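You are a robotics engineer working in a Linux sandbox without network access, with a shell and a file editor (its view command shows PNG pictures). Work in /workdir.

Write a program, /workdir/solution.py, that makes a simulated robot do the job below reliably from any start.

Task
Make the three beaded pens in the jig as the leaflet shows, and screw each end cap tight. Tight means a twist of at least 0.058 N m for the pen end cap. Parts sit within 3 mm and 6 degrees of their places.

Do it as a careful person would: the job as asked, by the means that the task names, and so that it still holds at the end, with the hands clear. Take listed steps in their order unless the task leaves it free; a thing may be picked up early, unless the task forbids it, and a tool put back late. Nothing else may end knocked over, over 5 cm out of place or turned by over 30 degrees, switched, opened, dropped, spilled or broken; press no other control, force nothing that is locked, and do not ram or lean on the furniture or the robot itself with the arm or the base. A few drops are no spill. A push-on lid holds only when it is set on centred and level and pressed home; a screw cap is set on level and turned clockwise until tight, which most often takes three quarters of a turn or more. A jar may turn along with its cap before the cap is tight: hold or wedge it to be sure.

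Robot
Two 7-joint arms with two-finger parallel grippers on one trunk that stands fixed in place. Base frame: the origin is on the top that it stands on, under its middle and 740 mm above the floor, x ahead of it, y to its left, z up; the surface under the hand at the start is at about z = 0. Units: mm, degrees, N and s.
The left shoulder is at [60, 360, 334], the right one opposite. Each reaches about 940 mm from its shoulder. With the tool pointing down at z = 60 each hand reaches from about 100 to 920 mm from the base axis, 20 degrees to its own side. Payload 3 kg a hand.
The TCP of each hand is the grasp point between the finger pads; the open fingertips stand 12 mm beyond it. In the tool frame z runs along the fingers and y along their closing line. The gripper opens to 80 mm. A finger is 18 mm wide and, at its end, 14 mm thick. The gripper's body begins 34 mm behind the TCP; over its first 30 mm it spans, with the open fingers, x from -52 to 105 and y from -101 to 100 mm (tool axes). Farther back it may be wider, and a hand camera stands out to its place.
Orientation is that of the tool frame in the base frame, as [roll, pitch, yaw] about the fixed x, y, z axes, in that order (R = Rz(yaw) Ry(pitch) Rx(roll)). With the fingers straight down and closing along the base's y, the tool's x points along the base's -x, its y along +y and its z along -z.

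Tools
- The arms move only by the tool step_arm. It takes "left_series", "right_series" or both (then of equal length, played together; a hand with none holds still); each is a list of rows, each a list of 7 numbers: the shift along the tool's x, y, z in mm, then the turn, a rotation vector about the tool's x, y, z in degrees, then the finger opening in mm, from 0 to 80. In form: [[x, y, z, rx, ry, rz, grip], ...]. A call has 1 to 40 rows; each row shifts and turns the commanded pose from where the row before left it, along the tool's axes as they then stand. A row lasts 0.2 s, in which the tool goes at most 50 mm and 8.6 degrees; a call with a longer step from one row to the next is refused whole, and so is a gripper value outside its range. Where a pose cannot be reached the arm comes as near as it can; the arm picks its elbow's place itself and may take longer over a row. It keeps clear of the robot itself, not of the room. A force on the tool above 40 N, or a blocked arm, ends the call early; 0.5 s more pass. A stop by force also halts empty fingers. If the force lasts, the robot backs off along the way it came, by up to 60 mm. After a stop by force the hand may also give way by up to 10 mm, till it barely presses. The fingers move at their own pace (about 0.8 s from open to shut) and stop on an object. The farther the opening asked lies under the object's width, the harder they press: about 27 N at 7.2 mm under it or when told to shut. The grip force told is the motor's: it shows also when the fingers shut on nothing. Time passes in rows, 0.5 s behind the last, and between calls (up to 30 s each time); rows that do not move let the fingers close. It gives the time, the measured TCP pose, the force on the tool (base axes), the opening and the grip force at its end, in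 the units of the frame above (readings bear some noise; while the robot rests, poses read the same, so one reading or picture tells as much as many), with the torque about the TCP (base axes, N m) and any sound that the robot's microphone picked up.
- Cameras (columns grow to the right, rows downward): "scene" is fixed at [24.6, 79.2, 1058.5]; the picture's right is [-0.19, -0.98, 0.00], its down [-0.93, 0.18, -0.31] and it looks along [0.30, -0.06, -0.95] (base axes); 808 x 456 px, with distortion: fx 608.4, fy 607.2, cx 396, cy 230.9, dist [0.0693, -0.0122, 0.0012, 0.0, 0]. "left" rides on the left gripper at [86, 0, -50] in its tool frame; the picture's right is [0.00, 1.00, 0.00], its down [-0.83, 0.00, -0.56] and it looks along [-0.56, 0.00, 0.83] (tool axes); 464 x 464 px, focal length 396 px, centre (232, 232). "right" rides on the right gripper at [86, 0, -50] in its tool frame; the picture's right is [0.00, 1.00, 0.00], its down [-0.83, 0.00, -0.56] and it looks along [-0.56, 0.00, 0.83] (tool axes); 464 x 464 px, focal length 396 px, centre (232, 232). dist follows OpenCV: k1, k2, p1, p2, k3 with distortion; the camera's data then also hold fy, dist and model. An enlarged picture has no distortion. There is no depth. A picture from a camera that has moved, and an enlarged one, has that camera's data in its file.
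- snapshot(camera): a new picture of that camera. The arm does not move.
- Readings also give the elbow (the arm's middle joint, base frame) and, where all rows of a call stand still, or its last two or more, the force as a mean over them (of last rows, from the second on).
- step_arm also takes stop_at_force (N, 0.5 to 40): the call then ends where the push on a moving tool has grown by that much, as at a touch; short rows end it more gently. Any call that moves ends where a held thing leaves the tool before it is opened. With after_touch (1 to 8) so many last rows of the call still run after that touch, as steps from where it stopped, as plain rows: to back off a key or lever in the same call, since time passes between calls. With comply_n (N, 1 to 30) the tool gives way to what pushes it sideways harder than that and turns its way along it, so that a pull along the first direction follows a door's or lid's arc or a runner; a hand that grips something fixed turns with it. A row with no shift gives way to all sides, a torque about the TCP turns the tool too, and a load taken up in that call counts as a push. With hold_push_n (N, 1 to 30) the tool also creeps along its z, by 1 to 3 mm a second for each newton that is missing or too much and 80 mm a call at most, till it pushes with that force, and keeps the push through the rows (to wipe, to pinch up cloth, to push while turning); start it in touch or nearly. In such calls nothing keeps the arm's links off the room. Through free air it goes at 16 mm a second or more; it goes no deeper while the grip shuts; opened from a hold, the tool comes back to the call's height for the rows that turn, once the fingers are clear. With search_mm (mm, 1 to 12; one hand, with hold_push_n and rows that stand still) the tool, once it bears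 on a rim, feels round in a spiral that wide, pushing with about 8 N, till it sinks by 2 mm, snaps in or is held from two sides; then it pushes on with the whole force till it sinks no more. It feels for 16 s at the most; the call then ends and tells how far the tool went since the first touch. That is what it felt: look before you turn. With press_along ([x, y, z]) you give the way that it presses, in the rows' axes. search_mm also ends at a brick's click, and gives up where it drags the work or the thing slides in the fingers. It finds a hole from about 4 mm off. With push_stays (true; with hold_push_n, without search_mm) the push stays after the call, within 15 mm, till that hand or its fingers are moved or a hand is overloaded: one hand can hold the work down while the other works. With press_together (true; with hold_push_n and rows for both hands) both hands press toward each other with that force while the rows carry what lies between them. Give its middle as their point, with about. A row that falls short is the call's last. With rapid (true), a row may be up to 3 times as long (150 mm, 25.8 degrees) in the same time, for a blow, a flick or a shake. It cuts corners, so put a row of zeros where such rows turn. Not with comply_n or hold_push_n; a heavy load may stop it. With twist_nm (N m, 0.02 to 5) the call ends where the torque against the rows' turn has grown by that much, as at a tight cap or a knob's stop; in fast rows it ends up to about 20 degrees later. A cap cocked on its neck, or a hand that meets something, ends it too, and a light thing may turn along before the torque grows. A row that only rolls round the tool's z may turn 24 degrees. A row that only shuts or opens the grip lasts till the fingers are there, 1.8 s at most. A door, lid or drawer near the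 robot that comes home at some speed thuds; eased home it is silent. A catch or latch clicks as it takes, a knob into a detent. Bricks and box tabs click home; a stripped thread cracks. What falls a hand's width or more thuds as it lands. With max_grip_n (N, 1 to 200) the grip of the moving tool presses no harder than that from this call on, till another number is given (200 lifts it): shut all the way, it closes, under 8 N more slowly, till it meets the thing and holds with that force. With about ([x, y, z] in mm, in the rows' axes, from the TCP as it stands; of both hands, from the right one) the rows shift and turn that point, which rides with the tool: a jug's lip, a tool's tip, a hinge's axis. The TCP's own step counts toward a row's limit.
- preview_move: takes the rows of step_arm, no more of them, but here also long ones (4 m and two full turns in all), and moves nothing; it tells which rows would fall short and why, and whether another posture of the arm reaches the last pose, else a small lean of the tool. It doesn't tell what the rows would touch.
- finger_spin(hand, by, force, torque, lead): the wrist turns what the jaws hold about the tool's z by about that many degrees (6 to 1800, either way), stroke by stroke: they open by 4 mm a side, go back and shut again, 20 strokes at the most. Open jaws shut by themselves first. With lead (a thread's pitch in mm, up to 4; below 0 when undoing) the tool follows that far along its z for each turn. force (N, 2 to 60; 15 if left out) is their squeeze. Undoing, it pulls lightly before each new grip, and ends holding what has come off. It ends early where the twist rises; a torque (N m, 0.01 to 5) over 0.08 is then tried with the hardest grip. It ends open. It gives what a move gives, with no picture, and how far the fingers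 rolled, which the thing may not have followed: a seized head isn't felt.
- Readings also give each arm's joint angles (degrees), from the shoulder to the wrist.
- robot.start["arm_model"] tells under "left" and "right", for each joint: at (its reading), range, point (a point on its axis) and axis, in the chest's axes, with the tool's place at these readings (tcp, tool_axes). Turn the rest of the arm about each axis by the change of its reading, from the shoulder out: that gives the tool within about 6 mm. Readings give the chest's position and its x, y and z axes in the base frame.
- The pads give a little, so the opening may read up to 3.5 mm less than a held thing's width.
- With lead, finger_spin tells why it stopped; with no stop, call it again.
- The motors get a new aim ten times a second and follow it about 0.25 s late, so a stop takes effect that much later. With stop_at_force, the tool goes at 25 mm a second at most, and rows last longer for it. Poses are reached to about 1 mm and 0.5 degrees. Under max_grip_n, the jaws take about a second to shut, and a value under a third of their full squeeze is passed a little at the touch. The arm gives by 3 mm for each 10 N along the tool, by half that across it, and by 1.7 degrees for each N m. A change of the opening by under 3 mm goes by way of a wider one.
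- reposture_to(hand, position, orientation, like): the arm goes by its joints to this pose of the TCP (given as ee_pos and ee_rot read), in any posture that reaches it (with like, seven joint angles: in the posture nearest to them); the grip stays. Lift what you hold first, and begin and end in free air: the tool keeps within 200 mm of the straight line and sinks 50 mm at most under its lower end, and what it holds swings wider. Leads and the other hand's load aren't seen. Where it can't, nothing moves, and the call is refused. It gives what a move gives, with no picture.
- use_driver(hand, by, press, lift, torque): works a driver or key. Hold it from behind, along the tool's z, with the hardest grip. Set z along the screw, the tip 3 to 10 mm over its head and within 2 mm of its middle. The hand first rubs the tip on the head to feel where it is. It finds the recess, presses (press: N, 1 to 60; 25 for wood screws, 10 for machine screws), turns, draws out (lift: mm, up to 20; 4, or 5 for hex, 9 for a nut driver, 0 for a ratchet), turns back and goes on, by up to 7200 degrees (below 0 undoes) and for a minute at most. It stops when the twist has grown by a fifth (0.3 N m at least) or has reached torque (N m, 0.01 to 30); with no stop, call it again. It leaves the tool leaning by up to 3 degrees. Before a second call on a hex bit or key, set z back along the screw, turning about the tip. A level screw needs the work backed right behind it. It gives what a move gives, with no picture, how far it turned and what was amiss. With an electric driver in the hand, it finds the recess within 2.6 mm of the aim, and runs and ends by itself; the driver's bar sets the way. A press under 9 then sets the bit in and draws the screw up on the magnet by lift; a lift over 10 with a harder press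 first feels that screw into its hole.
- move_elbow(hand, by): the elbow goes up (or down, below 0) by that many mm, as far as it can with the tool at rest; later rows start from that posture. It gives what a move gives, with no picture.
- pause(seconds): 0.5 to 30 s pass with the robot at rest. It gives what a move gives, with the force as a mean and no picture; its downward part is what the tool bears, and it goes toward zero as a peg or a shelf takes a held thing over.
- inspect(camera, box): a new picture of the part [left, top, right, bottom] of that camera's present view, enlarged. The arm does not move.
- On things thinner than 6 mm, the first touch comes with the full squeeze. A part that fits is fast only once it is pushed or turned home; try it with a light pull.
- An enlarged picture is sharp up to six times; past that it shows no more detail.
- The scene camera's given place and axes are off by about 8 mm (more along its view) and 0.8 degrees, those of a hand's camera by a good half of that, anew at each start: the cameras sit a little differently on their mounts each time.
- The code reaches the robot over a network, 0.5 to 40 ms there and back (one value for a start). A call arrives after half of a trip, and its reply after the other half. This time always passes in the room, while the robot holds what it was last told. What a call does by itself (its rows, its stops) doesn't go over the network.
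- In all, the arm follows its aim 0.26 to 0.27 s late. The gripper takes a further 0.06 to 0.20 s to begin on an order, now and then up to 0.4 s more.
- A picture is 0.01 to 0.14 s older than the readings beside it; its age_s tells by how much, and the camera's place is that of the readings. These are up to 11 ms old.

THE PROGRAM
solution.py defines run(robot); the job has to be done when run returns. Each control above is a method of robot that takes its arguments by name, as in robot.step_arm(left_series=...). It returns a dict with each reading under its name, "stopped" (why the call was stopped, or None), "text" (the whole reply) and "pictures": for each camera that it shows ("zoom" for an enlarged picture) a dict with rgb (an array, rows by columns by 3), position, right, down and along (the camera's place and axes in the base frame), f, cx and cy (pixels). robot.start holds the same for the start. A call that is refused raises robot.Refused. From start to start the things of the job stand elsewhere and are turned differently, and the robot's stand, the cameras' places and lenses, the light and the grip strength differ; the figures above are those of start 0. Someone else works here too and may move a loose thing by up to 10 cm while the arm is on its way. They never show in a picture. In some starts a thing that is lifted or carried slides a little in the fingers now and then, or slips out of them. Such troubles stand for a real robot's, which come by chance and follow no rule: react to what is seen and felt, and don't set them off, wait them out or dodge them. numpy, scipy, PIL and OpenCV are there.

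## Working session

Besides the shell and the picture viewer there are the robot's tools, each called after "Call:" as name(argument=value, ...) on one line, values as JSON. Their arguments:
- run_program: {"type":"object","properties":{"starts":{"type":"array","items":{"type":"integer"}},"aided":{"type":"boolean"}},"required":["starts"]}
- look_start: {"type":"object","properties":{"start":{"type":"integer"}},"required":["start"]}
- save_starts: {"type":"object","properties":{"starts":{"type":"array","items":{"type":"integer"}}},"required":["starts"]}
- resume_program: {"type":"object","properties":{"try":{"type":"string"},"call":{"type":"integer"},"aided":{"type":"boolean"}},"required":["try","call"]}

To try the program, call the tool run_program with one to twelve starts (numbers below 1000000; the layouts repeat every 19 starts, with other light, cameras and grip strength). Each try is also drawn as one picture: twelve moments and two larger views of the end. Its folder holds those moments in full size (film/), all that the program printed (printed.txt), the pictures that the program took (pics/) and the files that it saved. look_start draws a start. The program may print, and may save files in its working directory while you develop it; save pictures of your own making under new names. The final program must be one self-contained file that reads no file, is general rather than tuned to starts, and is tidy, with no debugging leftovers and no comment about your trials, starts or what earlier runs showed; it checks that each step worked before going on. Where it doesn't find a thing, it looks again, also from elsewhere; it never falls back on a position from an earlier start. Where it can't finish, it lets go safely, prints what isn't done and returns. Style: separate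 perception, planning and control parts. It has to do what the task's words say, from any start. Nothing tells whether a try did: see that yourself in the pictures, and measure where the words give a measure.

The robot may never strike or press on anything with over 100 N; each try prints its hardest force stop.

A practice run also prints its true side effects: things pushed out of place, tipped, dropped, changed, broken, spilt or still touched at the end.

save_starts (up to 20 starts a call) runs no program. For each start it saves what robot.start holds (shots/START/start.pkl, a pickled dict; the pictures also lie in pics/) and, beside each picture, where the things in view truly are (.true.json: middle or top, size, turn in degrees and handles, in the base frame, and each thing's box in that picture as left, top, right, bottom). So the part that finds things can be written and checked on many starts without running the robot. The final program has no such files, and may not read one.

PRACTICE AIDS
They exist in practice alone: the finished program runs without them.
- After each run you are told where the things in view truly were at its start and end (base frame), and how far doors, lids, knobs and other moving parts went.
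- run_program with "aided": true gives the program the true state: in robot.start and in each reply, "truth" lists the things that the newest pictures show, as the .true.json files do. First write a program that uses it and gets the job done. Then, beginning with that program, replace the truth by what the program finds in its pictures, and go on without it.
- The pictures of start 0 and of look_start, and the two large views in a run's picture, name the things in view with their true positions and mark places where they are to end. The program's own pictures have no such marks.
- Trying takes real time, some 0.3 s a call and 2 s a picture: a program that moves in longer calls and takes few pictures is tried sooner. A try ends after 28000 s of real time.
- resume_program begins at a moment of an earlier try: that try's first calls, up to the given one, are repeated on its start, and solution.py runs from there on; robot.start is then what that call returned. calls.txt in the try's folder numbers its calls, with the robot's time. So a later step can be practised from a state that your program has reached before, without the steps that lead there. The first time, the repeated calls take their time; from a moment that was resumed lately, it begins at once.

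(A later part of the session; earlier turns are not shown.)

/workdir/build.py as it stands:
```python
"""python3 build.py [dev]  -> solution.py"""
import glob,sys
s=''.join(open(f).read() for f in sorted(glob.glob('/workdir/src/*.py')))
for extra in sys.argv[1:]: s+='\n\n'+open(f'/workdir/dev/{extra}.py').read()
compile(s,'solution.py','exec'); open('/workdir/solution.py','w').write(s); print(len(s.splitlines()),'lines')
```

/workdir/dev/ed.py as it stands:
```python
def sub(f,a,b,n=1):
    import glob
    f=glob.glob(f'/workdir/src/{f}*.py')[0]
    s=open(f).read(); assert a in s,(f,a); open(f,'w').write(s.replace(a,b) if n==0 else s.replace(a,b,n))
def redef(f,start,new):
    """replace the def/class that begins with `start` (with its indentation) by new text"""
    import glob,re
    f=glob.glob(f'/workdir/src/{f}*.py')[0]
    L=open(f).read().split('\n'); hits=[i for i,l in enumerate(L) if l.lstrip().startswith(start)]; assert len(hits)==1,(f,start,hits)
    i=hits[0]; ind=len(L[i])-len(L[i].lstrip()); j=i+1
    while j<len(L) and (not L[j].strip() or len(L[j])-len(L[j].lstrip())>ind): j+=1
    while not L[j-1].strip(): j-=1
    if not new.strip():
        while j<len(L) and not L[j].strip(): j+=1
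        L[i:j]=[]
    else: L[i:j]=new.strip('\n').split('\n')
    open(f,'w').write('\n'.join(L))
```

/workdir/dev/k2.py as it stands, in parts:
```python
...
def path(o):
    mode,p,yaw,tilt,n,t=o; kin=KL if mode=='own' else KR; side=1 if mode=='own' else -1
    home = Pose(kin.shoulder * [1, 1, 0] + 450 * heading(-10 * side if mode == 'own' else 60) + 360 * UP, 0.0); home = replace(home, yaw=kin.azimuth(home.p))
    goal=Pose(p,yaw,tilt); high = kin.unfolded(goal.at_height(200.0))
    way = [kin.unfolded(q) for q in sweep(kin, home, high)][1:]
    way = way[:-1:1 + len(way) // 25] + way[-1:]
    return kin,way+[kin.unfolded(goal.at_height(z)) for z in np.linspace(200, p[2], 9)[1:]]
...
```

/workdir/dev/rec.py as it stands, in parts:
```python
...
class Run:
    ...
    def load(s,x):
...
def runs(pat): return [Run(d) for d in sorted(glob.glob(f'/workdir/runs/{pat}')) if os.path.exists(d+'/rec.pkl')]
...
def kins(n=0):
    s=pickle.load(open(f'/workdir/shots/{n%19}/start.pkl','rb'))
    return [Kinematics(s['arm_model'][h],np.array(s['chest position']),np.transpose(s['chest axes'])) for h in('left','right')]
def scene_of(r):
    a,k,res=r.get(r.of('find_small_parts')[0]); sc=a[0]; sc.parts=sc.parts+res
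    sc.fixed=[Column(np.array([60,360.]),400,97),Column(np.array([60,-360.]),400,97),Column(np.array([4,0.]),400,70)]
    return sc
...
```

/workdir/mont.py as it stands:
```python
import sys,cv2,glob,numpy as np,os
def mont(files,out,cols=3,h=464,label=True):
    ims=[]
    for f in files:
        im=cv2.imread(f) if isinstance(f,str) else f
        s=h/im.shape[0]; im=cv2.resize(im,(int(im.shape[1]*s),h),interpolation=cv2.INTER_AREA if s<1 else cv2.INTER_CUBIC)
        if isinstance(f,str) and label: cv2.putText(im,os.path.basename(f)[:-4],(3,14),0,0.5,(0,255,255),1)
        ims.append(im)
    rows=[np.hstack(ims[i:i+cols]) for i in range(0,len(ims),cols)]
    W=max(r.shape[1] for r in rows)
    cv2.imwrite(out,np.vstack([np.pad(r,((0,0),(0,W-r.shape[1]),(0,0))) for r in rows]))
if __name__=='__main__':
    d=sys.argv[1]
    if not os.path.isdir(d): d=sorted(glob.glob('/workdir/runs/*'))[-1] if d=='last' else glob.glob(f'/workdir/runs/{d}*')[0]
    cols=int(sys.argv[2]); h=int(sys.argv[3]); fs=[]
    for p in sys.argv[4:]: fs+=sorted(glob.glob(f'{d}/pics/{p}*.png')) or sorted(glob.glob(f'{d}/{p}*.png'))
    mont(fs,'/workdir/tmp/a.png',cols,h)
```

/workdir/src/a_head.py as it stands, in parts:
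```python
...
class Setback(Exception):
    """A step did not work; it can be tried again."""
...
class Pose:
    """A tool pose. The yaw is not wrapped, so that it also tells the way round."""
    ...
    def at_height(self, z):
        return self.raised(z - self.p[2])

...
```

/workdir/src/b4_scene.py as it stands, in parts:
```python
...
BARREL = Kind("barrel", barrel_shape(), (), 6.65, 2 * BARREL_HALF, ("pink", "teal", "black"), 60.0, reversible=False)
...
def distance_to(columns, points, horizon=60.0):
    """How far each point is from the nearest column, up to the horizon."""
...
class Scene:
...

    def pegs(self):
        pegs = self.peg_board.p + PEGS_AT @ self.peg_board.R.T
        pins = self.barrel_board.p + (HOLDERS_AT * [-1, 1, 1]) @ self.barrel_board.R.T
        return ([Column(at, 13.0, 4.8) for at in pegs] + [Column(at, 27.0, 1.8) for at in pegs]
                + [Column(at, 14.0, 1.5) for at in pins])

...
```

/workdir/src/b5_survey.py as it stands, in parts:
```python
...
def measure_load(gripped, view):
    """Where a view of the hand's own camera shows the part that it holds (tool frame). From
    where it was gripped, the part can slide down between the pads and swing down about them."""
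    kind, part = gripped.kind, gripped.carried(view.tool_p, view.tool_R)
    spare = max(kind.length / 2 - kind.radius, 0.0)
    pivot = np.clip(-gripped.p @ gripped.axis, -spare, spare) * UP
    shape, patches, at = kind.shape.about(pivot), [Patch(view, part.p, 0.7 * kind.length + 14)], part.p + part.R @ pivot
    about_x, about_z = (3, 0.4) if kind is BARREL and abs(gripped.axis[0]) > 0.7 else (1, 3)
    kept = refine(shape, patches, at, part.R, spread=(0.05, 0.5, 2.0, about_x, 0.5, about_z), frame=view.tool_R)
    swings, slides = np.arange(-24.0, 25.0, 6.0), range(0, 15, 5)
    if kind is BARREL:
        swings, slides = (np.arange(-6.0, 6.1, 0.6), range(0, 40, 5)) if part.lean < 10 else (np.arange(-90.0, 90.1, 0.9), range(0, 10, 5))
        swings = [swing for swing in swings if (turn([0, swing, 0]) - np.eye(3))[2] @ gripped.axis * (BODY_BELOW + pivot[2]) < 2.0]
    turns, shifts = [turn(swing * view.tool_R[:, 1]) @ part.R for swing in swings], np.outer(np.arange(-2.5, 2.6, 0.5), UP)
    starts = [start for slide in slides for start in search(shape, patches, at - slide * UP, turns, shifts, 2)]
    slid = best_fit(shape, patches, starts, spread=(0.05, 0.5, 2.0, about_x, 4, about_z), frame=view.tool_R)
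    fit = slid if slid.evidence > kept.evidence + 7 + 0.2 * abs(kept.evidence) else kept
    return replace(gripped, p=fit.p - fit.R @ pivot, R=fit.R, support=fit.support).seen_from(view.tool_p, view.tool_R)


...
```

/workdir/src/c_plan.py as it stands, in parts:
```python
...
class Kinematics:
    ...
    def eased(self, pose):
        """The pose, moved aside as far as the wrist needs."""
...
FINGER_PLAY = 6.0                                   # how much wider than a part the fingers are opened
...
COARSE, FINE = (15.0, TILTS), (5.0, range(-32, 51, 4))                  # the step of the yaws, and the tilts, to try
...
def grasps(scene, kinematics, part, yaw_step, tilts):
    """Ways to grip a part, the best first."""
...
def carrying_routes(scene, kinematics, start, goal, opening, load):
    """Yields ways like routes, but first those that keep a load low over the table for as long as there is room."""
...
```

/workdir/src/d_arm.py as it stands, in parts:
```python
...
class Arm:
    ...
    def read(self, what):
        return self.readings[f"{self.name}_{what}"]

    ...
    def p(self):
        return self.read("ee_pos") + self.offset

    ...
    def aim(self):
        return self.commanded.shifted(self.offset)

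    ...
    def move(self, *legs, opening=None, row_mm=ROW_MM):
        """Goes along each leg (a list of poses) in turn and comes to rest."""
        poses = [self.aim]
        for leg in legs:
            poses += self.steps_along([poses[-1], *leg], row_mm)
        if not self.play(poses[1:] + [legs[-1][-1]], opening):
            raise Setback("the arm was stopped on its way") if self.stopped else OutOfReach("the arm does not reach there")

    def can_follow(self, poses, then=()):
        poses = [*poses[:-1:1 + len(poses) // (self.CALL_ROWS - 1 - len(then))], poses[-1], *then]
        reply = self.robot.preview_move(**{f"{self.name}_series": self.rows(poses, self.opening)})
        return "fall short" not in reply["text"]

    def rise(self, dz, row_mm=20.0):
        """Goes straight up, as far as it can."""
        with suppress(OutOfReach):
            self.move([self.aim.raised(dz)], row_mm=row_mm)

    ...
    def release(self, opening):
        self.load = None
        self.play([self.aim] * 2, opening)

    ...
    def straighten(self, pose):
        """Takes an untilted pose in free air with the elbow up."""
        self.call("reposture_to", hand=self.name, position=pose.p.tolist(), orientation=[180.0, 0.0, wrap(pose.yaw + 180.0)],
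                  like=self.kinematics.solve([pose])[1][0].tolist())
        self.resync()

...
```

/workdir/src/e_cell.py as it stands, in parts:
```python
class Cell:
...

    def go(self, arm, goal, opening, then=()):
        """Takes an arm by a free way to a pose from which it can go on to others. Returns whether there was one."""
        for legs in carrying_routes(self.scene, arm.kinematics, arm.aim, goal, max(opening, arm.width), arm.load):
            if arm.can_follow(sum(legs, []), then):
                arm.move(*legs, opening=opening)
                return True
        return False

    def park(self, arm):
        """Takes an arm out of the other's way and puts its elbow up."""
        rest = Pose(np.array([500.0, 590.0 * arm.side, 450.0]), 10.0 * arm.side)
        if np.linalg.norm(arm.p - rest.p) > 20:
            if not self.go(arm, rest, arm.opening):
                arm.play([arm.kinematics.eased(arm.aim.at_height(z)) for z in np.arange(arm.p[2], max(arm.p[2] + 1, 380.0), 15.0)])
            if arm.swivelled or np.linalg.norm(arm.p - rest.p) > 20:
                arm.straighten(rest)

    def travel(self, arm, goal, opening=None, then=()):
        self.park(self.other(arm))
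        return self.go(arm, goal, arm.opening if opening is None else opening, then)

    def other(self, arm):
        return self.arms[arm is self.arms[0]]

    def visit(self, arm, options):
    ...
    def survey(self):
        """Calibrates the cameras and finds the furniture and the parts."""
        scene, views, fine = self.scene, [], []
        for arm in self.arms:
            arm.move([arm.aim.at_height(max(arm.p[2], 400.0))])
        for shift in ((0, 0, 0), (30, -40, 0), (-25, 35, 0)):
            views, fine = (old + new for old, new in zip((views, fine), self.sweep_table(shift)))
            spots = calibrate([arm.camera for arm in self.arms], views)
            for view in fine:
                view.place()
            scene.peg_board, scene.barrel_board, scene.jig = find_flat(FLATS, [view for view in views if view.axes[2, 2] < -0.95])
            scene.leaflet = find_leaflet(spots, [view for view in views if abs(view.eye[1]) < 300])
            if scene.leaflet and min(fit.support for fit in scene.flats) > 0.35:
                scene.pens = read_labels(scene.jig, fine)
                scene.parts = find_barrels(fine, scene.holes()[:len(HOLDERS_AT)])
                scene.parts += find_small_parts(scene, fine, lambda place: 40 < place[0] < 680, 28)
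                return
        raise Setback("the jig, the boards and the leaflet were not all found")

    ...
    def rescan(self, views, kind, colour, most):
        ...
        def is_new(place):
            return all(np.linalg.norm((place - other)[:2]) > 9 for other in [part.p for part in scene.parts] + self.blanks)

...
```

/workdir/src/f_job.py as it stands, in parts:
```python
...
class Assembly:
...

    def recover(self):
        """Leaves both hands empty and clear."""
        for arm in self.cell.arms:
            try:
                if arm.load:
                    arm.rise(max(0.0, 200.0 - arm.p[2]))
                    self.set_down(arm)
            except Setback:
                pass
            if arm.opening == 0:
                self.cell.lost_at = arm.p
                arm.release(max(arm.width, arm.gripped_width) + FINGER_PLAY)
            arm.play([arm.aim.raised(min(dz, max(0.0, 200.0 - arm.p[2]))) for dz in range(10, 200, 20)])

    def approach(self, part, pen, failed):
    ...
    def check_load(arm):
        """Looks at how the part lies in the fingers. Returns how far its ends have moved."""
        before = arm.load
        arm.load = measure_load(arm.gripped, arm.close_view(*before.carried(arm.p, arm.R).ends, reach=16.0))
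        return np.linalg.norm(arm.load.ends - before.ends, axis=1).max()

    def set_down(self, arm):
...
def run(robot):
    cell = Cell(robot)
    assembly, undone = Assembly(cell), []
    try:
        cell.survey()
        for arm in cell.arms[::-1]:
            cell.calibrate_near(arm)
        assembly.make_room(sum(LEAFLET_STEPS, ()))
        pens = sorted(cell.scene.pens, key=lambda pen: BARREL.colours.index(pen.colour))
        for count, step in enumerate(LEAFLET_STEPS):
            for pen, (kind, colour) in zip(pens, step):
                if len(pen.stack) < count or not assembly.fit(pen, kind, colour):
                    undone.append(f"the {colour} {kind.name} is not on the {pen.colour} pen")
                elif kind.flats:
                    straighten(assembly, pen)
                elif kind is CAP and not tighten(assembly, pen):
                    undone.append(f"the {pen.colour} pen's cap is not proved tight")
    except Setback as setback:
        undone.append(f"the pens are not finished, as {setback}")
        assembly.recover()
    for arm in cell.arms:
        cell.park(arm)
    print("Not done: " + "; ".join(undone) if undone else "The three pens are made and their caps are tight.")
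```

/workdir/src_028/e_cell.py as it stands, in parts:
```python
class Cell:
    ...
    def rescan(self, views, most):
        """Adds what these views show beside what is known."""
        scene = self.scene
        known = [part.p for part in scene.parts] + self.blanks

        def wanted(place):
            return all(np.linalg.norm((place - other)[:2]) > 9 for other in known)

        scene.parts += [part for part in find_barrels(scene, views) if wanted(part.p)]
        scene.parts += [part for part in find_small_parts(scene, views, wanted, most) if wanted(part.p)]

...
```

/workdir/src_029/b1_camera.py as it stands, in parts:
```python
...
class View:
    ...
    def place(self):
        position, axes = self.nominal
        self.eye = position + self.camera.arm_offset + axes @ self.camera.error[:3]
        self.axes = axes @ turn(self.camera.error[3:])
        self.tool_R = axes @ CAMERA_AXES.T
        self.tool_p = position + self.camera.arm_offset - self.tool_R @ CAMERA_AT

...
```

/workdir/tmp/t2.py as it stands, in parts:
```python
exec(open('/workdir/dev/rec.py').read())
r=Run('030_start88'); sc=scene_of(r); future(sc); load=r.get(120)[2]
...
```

```bash
cd /workdir && cat > tmp/e31.py <<'EOF'
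import sys; sys.path.insert(0,'/workdir/dev')
from ed import *
redef('e','def go(','''
    def go(self, arm, goal, opening, then=()):
        """Takes an arm by a free way to a pose from which it can go on to others. Returns whether there was one."""
        for _ in range(2):
            ways = carrying_routes(self.scene, arm.kinematics, arm.aim, goal, max(opening, arm.width), arm.load)
            legs = next((legs for legs in ways if arm.can_follow(sum(legs, []), then)), None)
            if not legs:
                break
            with suppress(OutOfReach):
                arm.move(*legs, opening=opening)
                return not then or arm.can_follow(then)
        return False
''')
redef('e','def park(','''
    def park(self, arm):
        """Takes an arm out of the other's way and puts its elbow up."""
        rest = Pose(np.array([500.0, 590.0 * arm.side, 450.0]), 10.0 * arm.side)
        if np.linalg.norm(arm.p - rest.p) < 20:
            return
        for height in (200.0, 290.0, 380.0):
            if self.go(arm, rest, arm.opening):
                break
            with suppress(OutOfReach):
                arm.move([arm.kinematics.eased(arm.aim.at_height(z)) for z in np.linspace(arm.p[2], max(arm.p[2], height), 9)[1:]])
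        if arm.p[2] < 280:
            raise Setback(f"the {arm.name} arm finds no way up")
        if arm.swivelled or np.linalg.norm(arm.p - rest.p) > 20:
            arm.straighten(rest)
''')
sub('b4','''    def pegs(self):
''','''    def is_open(self, place):
        """Whether a loose part could lie there."""
        return 30 < place[0] < 720 and distance_to(self.fixed, place) > 0

    def pegs(self):
''')
sub('e',"lambda place: 40 < place[0] < 680, 28)","scene.is_open, 28)")
sub('e',"            return all(np.linalg.norm((place - other)[:2]) > 9 for other in [part.p for part in scene.parts] + self.blanks)",
 "            known = [part.p for part in scene.parts] + self.blanks\n            return scene.is_open(place) and all(np.linalg.norm((place - other)[:2]) > 9 for other in known)")
sub('f','''        return np.linalg.norm(arm.load.ends - before.ends, axis=1).max()
''','''        if arm.load.kind is not BARREL and np.linalg.norm(arm.load.p - arm.gripped.p) > 2.5:
            arm.gripped = arm.load
        return np.linalg.norm(arm.load.ends - before.ends, axis=1).max()
''')
sub('b5',"np.arange(-24.0, 25.0, 6.0), range(0, 15, 5)","np.arange(-24.0, 25.0, 6.0), range(0, 10, 5)")
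redef('f','def recover(','''
    def recover(self):
        """Leaves both hands empty and clear."""
        for arm in self.cell.arms:
            with suppress(Setback):
                if arm.load:
                    arm.rise(max(0.0, 200.0 - arm.p[2]))
                    self.set_down(arm)
            with suppress(Setback):
                if arm.opening == 0:
                    self.cell.lost_at = arm.p
                    arm.release(max(arm.width, arm.gripped_width) + FINGER_PLAY)
                arm.rise(max(0.0, 200.0 - arm.p[2]))
''')
sub('f','''    for arm in cell.arms:
        cell.park(arm)
    print(''','''    for arm in cell.arms:
        with suppress(Setback):
            cell.park(arm)
    print(''')
EOF
python3 tmp/e31.py && python3 build.py hook && cat dev/hook.py && cat dev/rec.py && cat tmp/t2.py
```

```text
2589 lines
# ---- development logging
import time as _time, pickle as _pickle, traceback as _tb, functools as _ft, copy as _copy
np.set_printoptions(precision=1, suppress=True, linewidth=220)
_D = dict(truth=[], t=0.0, pics=0, log=open('log.txt', 'w', buffering=1), rec=[], t0=_time.time(), calls=0, all={})
def _say(*a): print('%4d %5.0f' % (_D['calls'], _D['t']), *a, file=_D['log'])
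def _near(p, word=''):
    T = [t for t in _D['truth'] if word in t['name'] and not any(w in t['name'] for w in ('board', 'leaflet', 'jig'))]
    if not T: return ''
    t = min(T, key=lambda t: np.linalg.norm(np.array(t['centre']) - p))
    return f"<{t['name'].replace('round ','').replace('pen ','')} err {p - t['centre']} yaw {t['yaw']:.0f} tilt {t['tilt']}>"
def _ps(q): return 'None' if not q else f"{getattr(getattr(q,'kind',None),'name','')} {q.p} lean {angle_between(q.R[:,2],UP):.1f} yaw {bearing(q.R[:,0]):.1f} sup {q.support:.2f}"
_call = Arm.call
class _Timeout(BaseException): pass
def _call2(self, control, **k):
    if _time.time() - _D['t0'] > 4300: raise _Timeout()
    r = _call(self, control, **k); _D['calls'] += 1; _D['t'] = r.get('time', _D['t'])
    if r.get('truth') is not None and r.get('pictures'): _D['truth'] = r['truth']
    if r.get('truth'): _D['last'] = r['truth']
    if r.get('pictures'):
        for q in r['pictures'].values(): _D['pics'] += 1; q['index'] = _D['pics']
    odd = {a: b for a, b in r.items() if 'out of reach' in a or a == 'heard'}
    if r.get('stopped') or odd: _say('  STOP', self.name, control, (r.get('stopped') or '')[:150], odd, self.p, 'F', self.read('force'), 'q', np.round(self.read('joint angles')).astype(int))
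    if control == 'finger_spin': _say('  spin', r['fingers rolled'], r['strokes'], self.p)
    return r
Arm.call = _call2
_vinit = View.__init__
def _vinit2(self, picture, camera, opening):
    _vinit(self, picture, camera, opening); self.index = picture.get('index'); self.truth = _D['truth']
View.__init__ = _vinit2
def _plain(x):
    if isinstance(x, View): return dict(view=x.index, size=x.rgb.shape[0], f=x.f, centre=x.centre, nominal=x.nominal, opening=x.opening, cam=_copy.deepcopy(vars(x.camera)), truth=x.truth)
    if isinstance(x, Part): return dict(part=x.kind.name, p=x.p, R=x.R, hsv=x.hsv, support=x.support, sunk=x.sunk)
    if isinstance(x, Fit): return dict(fit=1, p=x.p, R=x.R, support=x.support)
    if isinstance(x, Kind): return dict(kind=x.name)
    if isinstance(x, Camera): return dict(camera=_copy.deepcopy(vars(x)))
    if isinstance(x, Pen): return dict(pen=x.colour, index=x.index, stack=_plain(x.stack), barrel=_plain(x.barrel))
    if isinstance(x, Scene): return dict(scene={k: _plain(v) for k, v in vars(x).items() if k != 'fixed'})
    if isinstance(x, (list, tuple)): return [_plain(y) for y in x]
    return None if callable(x) else x
def _record(name, show):
    f = globals()[name]
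    def g(*a, **k):
        args = _plain(a); t = _time.process_time(); r = f(*a, **k)
        _D['rec'].append((name, args, k, _plain(r)))
        _say(f'  #{len(_D["rec"]) - 1} {name} {_time.process_time() - t:.1f}s', show(r, *a)); return r
    globals()[name] = g
_record('measure_part', lambda r, part, views: f"{len(views)}v {_ps(r)} " + (f"hsv {r.hsv.round(2).tolist()} " + _near(r.p) if r else _near(part.p)))
_record('measure_barrel', lambda r, views, *a: f"{len(views)}v {_ps(r)} tip {r.tip} " + _near(r.p, 'pen barrel'))
_record('find_fallen', lambda r, views, colour, taken: f"{len(views)}v {colour} " + ' '.join(_ps(q) + _near(q.p, 'pen barrel') for q in r))
_record('measure_socket', lambda r, views, place, *a: f"{len(views)}v {_ps(r)} moved {r.p - place}")
_record('measure_again', lambda r, part, view: f"sup {r.support:.2f} moved {r.p - part.p} tip {r.tip - part.tip} " + _near(r.p))
_record('measure_load', lambda r, load, view: f"sup {r.support:.2f} at {r.p} axis {np.round(100 * r.axis).astype(int)} moved {r.p - load.p} " + _near(r.carried(view.tool_p, view.tool_R).p))
_record('measure_seat', lambda r, kind, barrel, seat, views, *a: f"{kind.name} {len(views)}v {_ps(r)} over {r.p[2] - barrel.p[2] - seat:.1f} " + _near(r.p))
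_record('calibrate_near', lambda r, cam, S, m: f"{len(S)} agree {r} err {cam.error.round(2).tolist()} off {cam.arm_offset.round(2).tolist()}")
_record('find_small_parts', lambda r, *a: ' '.join(f"{q.kind.name[:3]}{q.support:.2f}({q.p[0]:.0f},{q.p[1]:.0f})" for q in r))
def _trace(cls, name, before=None, after=None):
    f = getattr(cls, name)
    def g(self, *a, **k):
        if before: _say(name, before(self, *a, **k))
        r = f(self, *a, **k)
        if after: _say(' ' + name, '->', after(r, self, *a, **k))
        return r
    setattr(cls, name, g)
def _po(q): return f"{q.p} yaw {q.yaw:.0f} tilt {q.tilt:.0f}"
_trace(Assembly, 'fit', lambda s, pen, kind, colour: f"======== {colour} {kind.name} -> {pen.colour}  real {_time.time() - _D['t0']:.0f} cpu {_time.process_time():.0f}")
_trace(Assembly, 'approach', None, lambda r, *a: f"{r.arm.name} {_po(r.pose)} cost {r.cost:.1f} direct {r.direct} at {r.load.p} q {np.round(r.arm.read('joint angles')).astype(int)}")
_trace(Assembly, 'pick', None, lambda _, s, r, *a: f"width {r.arm.width} of {r.width:.1f} F {r.arm.read('gripper_force')}")
_record('find_hole', lambda r, part, views: f"{len(views)}v {_ps(r[0])} clear {r[1]}")
_trace(Assembly, 'enter', lambda s, arm, goal, mouth, way: f"goal {_po(goal)} mouth {mouth}", lambda r, s, arm, goal, *a: f"{r} {arm.p - goal.p} F {arm.read('force')}")
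_trace(Assembly, 'recover', lambda s: 'SETBACK ' + _tb.format_exc().strip().splitlines()[-1])
_trace(Assembly, 'make_room', lambda s, w: '====', lambda r, s, w: f'cpu {_time.process_time():.0f}')
_trace(Finishing, 'skew', None, lambda r, s: f'{r} ' + _jig() + ' ' + _stack(s.pen.barrel.p))
_trace(Assembly, 'set_down', None, lambda r, s, arm: _po(arm.pose))
_trace(Cell, 'survey', None, lambda r, s: f"jig {_ps(s.scene.jig)} leaflet {_ps(s.scene.leaflet)} " + str([a.camera.error.round(2).tolist() + a.camera.arm_offset.round(2).tolist() for a in s.arms]))
_trace(Cell, 'refind', lambda s, arm, m: f'REFIND {FLATS.index(m)}', lambda r, s, arm, m: _ps(s.scene.flats[FLATS.index(m)]))
_trace(Cell, 'look_round', lambda s, p: f'SEARCH {p}')
_trace(Cell, 'sweep_table', lambda s, shift: shift)
_go = Cell.go
def _go2(self, arm, goal, opening, then=()):
    r = _go(self, arm, goal, opening, then)
    if not r: _say('  NOWAY', arm.name, _po(arm.aim), '->', _po(goal), np.round(arm.read('joint angles')).astype(int))
    return r
Cell.go = _go2
def _stack(p):
    return ' '.join(f"{t['name'].replace('round ','').replace('pen ','')[-11:]} z{t['centre'][2]:.1f} y{t['yaw']:.0f}" for t in sorted(_D.get('last', []), key=lambda t: t['centre'][2]) if np.linalg.norm((t['centre'] - p)[:2]) < 9 and 'jig' not in t['name'])
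def _jig(): return ' '.join(f"jig {t['yaw']:.0f}" for t in _D.get('last', []) if 'jig' in t['name'])
_trace(Arm, 'wrench', None, lambda r, s, angle, twist: f"{r} ({angle}, {twist}) yaw {s.aim.yaw:.1f} M {np.round(1000 * np.array(s.read('moment')))} grip {s.read('gripper_force')} w {s.width} " + _stack(s.p))
_burden = Arm.burden
def _burden2(self):
    r = _burden(self)
    if abs(r) > 0.35: _say(f'  burden {r:.2f}')
    return r
Arm.burden = _burden2
for _n in ('screw_down', 'prove', 'true_bead', 'true_up'):
    _trace(Finishing, _n, lambda s, *a: f"== {s.pen.colour} {s.arm.name} real {_time.time() - _D['t0']:.0f}", lambda r, s, *a: _jig() + ' ' + _stack(s.pen.barrel.p))
_trace(Finishing, 'hold', None, lambda r, s, rise, yaw, width: f"{_po(s.arm.pose)} F {s.arm.read('force')}")
_run = run
def run(robot):
    try: _run(robot)
    except BaseException: _say(_tb.format_exc()); print(_tb.format_exc()[-600:])
    _say('END real %.0f cpu %.0f' % (_time.time() - _D['t0'], _time.process_time()))
    _pickle.dump(_D['rec'], open('rec.pkl', 'wb')); print(' ' * 2500)
import os; os.environ['OMP_NUM_THREADS']='1'; os.environ['OPENBLAS_NUM_THREADS']='1'
import sys,time,glob,pickle; sys.path.insert(0,'/workdir')
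from mont import mont
exec(''.join(open(f).read() for f in sorted(glob.glob('/workdir/src/[abc]*.py'))))
np.set_printoptions(precision=2, suppress=True, linewidth=200)
KINDS={k.name:k for k in (ROUND,WOODEN,LANTERN,DAISY,CAP,BARREL)}
class Run:
    def __init__(s,d):
        s.dir=d if os.path.isdir(d) else glob.glob(f'/workdir/runs/{d}')[0]
        s.rec=pickle.load(open(s.dir+'/rec.pkl','rb'))
        s.files=[f for f in sorted(glob.glob(s.dir+'/pics/*.png'),key=lambda f:int(os.path.basename(f).split('_')[0])) if not os.path.basename(f).startswith('000_')]
    def rgb(s,i): return cv2.imread(s.files[i-1])[:,:,::-1].copy()
    def load(s,x):
        if isinstance(x,(list,tuple)): return [s.load(y) for y in x]
        if not isinstance(x,dict): return x
        if 'view' in x:
            v=View.__new__(View); i=x['view']; v.rgb=s.rgb(i)
            if x['size']>v.rgb.shape[0]: v.rgb=stitch({'rgb':s.rgb(i-1)},[{'rgb':s.rgb(i+k)} for k in range(4)])['rgb']
            v.camera=Camera(); vars(v.camera).update(x['cam']); v.opening,v.f,v.centre,v.nominal,v.truth=x['opening'],x['f'],x['centre'],x['nominal'],x['truth']; v.file=s.files[i-1]; v.place(); return v
        if 'part' in x: return Part(KINDS[x['part']],x['p'],x['R'],x['hsv'],x['support'],x.get('sunk',0.0))
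        if 'fit' in x: return Fit(x['p'],x['R'],x['support'])
        if 'kind' in x: return KINDS[x['kind']]
        if 'pen' in x: return Pen(x['pen'],x['index'],s.load(x['stack']),s.load(x['barrel']))
        if 'camera' in x: c=Camera(); vars(c).update(x['camera']); return c
        if 'scene' in x: return Scene([Column(np.array([60,360.]),400,72,(0,23)),Column(np.array([60,-360.]),400,72,(0,23)),Column(np.array([4,0.]),400,50)],**{k:s.load(v) for k,v in x['scene'].items()})
        return x
    def get(s,i): n,a,k,r=s.rec[i]; return s.load(a),k,s.load(r)
    def of(s,name): return [i for i,r in enumerate(s.rec) if r[0]==name]
def runs(pat): return [Run(d) for d in sorted(glob.glob(f'/workdir/runs/{pat}')) if os.path.exists(d+'/rec.pkl')]
def draw(shape,view,p,R,reach,size=464,centre=None,dots=True):
    centre=p if centre is None else centre
    patch=Patch(view,centre,reach); s=size/(2*reach/patch.mm_per_px); c=patch.project(centre)
    M=np.array([[s,0,size/2-s*c[0]],[0,s,size/2-s*c[1]]]); im=cv2.warpAffine(patch.rgb[:,:,::-1].copy(),M,(size,size),flags=cv2.INTER_CUBIC)
    at,px,nr,w=patch.edges_of(shape,p,R)
    if len(at) and dots:
        o,wo=patch.nearest_edges(px,nr,0.22)
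        for q,x in zip((px-c)*s+size/2,wo): cv2.circle(im,(int(q[0]*16),int(q[1]*16)),12,(0,int(255*x),int(255*(1-x))),-1,cv2.LINE_AA,4)
    return im
def truth_near(view,p,word=''):
    T=[t for t in view.truth if word in t['name'] and not any(w in t['name'] for w in('board','leaflet','jig'))]
    return min(T,key=lambda t:np.linalg.norm(np.array(t['centre'])-p)) if T else None
def kins(n=0):
    s=pickle.load(open(f'/workdir/shots/{n%19}/start.pkl','rb'))
    return [Kinematics(s['arm_model'][h],np.array(s['chest position']),np.transpose(s['chest axes'])) for h in('left','right')]
def scene_of(r):
    a,k,res=r.get(r.of('find_small_parts')[0]); sc=a[0]; sc.parts=sc.parts+res
    sc.fixed=[Column(np.array([60,360.]),400,97),Column(np.array([60,-360.]),400,97),Column(np.array([4,0.]),400,70)]
    return sc
def future(sc):
    sc.parts=[q for q in sc.parts if q.kind is not BARREL]
    for pen in sc.pens:
        pen.barrel=Part(BARREL,sc.socket(pen)+[0,0,33],np.eye(3),None,sunk=36); pen.stack=[BARREL,ROUND,DAISY,ROUND]
    return sc
exec(open('/workdir/dev/rec.py').read())
r=Run('030_start88'); sc=scene_of(r); future(sc); load=r.get(120)[2]
sc.parts=[q for q in sc.parts if np.linalg.norm(q.p[:2]-[261,402])>10]
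k=kins(88)[1]; start=Pose(np.array([258.6,401.2,41.1]),75.); goal=Pose(np.array([300.6,51.,195.]),75.)
print([len(l) for l in carrying_routes(sc,k,start,goal,16,load)])
for z in (41,65,100,150,200,250,300):
    e=k.eased(start.at_height(z)); print(z,e.p,k.span(e),k.solve([e])[0],clearances(sc,[e],16,load=load))
sw=[k.eased(p) for p in sweep(k,start.at_height(65),goal.at_height(65))]
print(np.array([p.p for p in sw]),k.solve(sw)[0],np.minimum(*clearances(sc,sw,16,load=load)))
print(sc.leaflet.p, bearing(sc.leaflet.R[:,0]))
```

```bash
cd /workdir && sed -i 's/400,97)/400,103)/g' dev/rec.py && cat > tmp/t3.py <<'EOF'
exec(open('/workdir/dev/rec.py').read())
for r in runs('029_start*')+runs('030_start*'):
    n=int(r.dir.split('start')[-1]); sc=scene_of(r); K=kins(n)
    out=[]
    parts=[q for q in sc.parts if q.kind is not BARREL and q.sure]
    for q in parts:
        best=[]
        for k in K:
            g=next(iter(grasps(sc,k,q,*COARSE)),None) or next(iter(grasps(sc,k,q,*FINE)),None)
            best.append(g.cost if g else np.inf)
        if min(best)>5: out.append(f"{q.kind.name[:6]} {q.p[:2].round()} lean {q.lean:.0f} {np.round(best,1)}")
    print(n,n%19,len(parts),out,flush=True)
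EOF
timeout 550 python3 tmp/t3.py
```

```text
75 18 16 ['end ca [ 150. -125.] lean 1 [11.4  6.5]', 'end ca [314. -79.] lean 180 [28.1 28.2]', 'round  [307. -10.] lean 87 [28.2 28.7]', 'round  [307.   9.] lean 88 [30.2 29.9]']
76 0 14 ['round  [189. 296.] lean 85 [18.5  5.8]']
77 1 13 []
78 2 14 ['round  [339. -41.] lean 4 [15.5 15.4]', 'round  [292. 343.] lean 5 [9.2 5.1]']
79 3 14 ['round  [408. 246.] lean 83 [19.2 19.5]', 'end ca [ 103. -227.] lean 1 [21.7 12.4]', 'end ca [ 272. -429.] lean 2 [ 7.  11.4]']
80 4 14 ['round  [261. 383.] lean 87 [6.4 7.2]']
81 5 14 []
82 6 13 []
83 7 14 ['end ca [ 127. -167.] lean 0 [12.5 11.6]']
84 8 14 []
85 9 14 ['lanter [328. 367.] lean 90 [5.5 5.7]']
86 10 14 ['round  [150. 256.] lean 6 [6.8 5.4]', 'round  [226. 289.] lean 82 [ 7.4 20.5]', 'round  [382. -13.] lean 82 [26.6 26.6]', 'round  [308. 166.] lean 83 [20.1 20.6]', 'end ca [ 381. -498.] lean 168 [inf 22.]', 'end ca [ 240. -375.] lean 0 [11.8  inf]']
87 11 13 ['round  [193. 240.] lean 84 [21.1 19.5]', 'round  [237.  83.] lean 6 [18.7 18.7]']
88 12 14 ['round  [249. 204.] lean 87 [18.8  5.3]', 'end ca [ 145. -183.] lean 1 [12.6 12.6]', 'end ca [365. -42.] lean 180 [33.6 33.7]', 'round  [261. 402.] lean 89 [24.6 27.2]']
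89 13 14 ['round  [453. 233.] lean 85 [19.3 19.7]', 'end ca [ 126. -254.] lean 1 [19.6  inf]', 'end ca [ 323. -397.] lean 1 [ 5.4 11.6]']
90 14 13 ['round  [207. 344.] lean 3 [5.5 5.1]', 'end ca [ 309. -413.] lean 3 [7.  5.2]', 'wooden [239. -56.] lean 88 [24.1 24.2]']
91 15 16 ['end ca [ 157. -256.] lean 1 [11.5 12. ]', 'wooden [308.  -6.] lean 85 [inf inf]', 'wooden [309.   7.] lean 83 [inf inf]']
92 16 13 ['end ca [ 246. -418.] lean 2 [ 6.5 11.8]', 'end ca [ 277. -468.] lean 2 [15.7 10.8]']
93 17 14 ['end ca [ 192. -373.] lean 1 [16.2  inf]']
94 18 14 ['round  [406. 449.] lean 64 [17.5 34.5]', 'end ca [ 151. -125.] lean 1 [11.2  6.3]', 'round  [360. 275.] lean 89 [19.6 20.6]']
```

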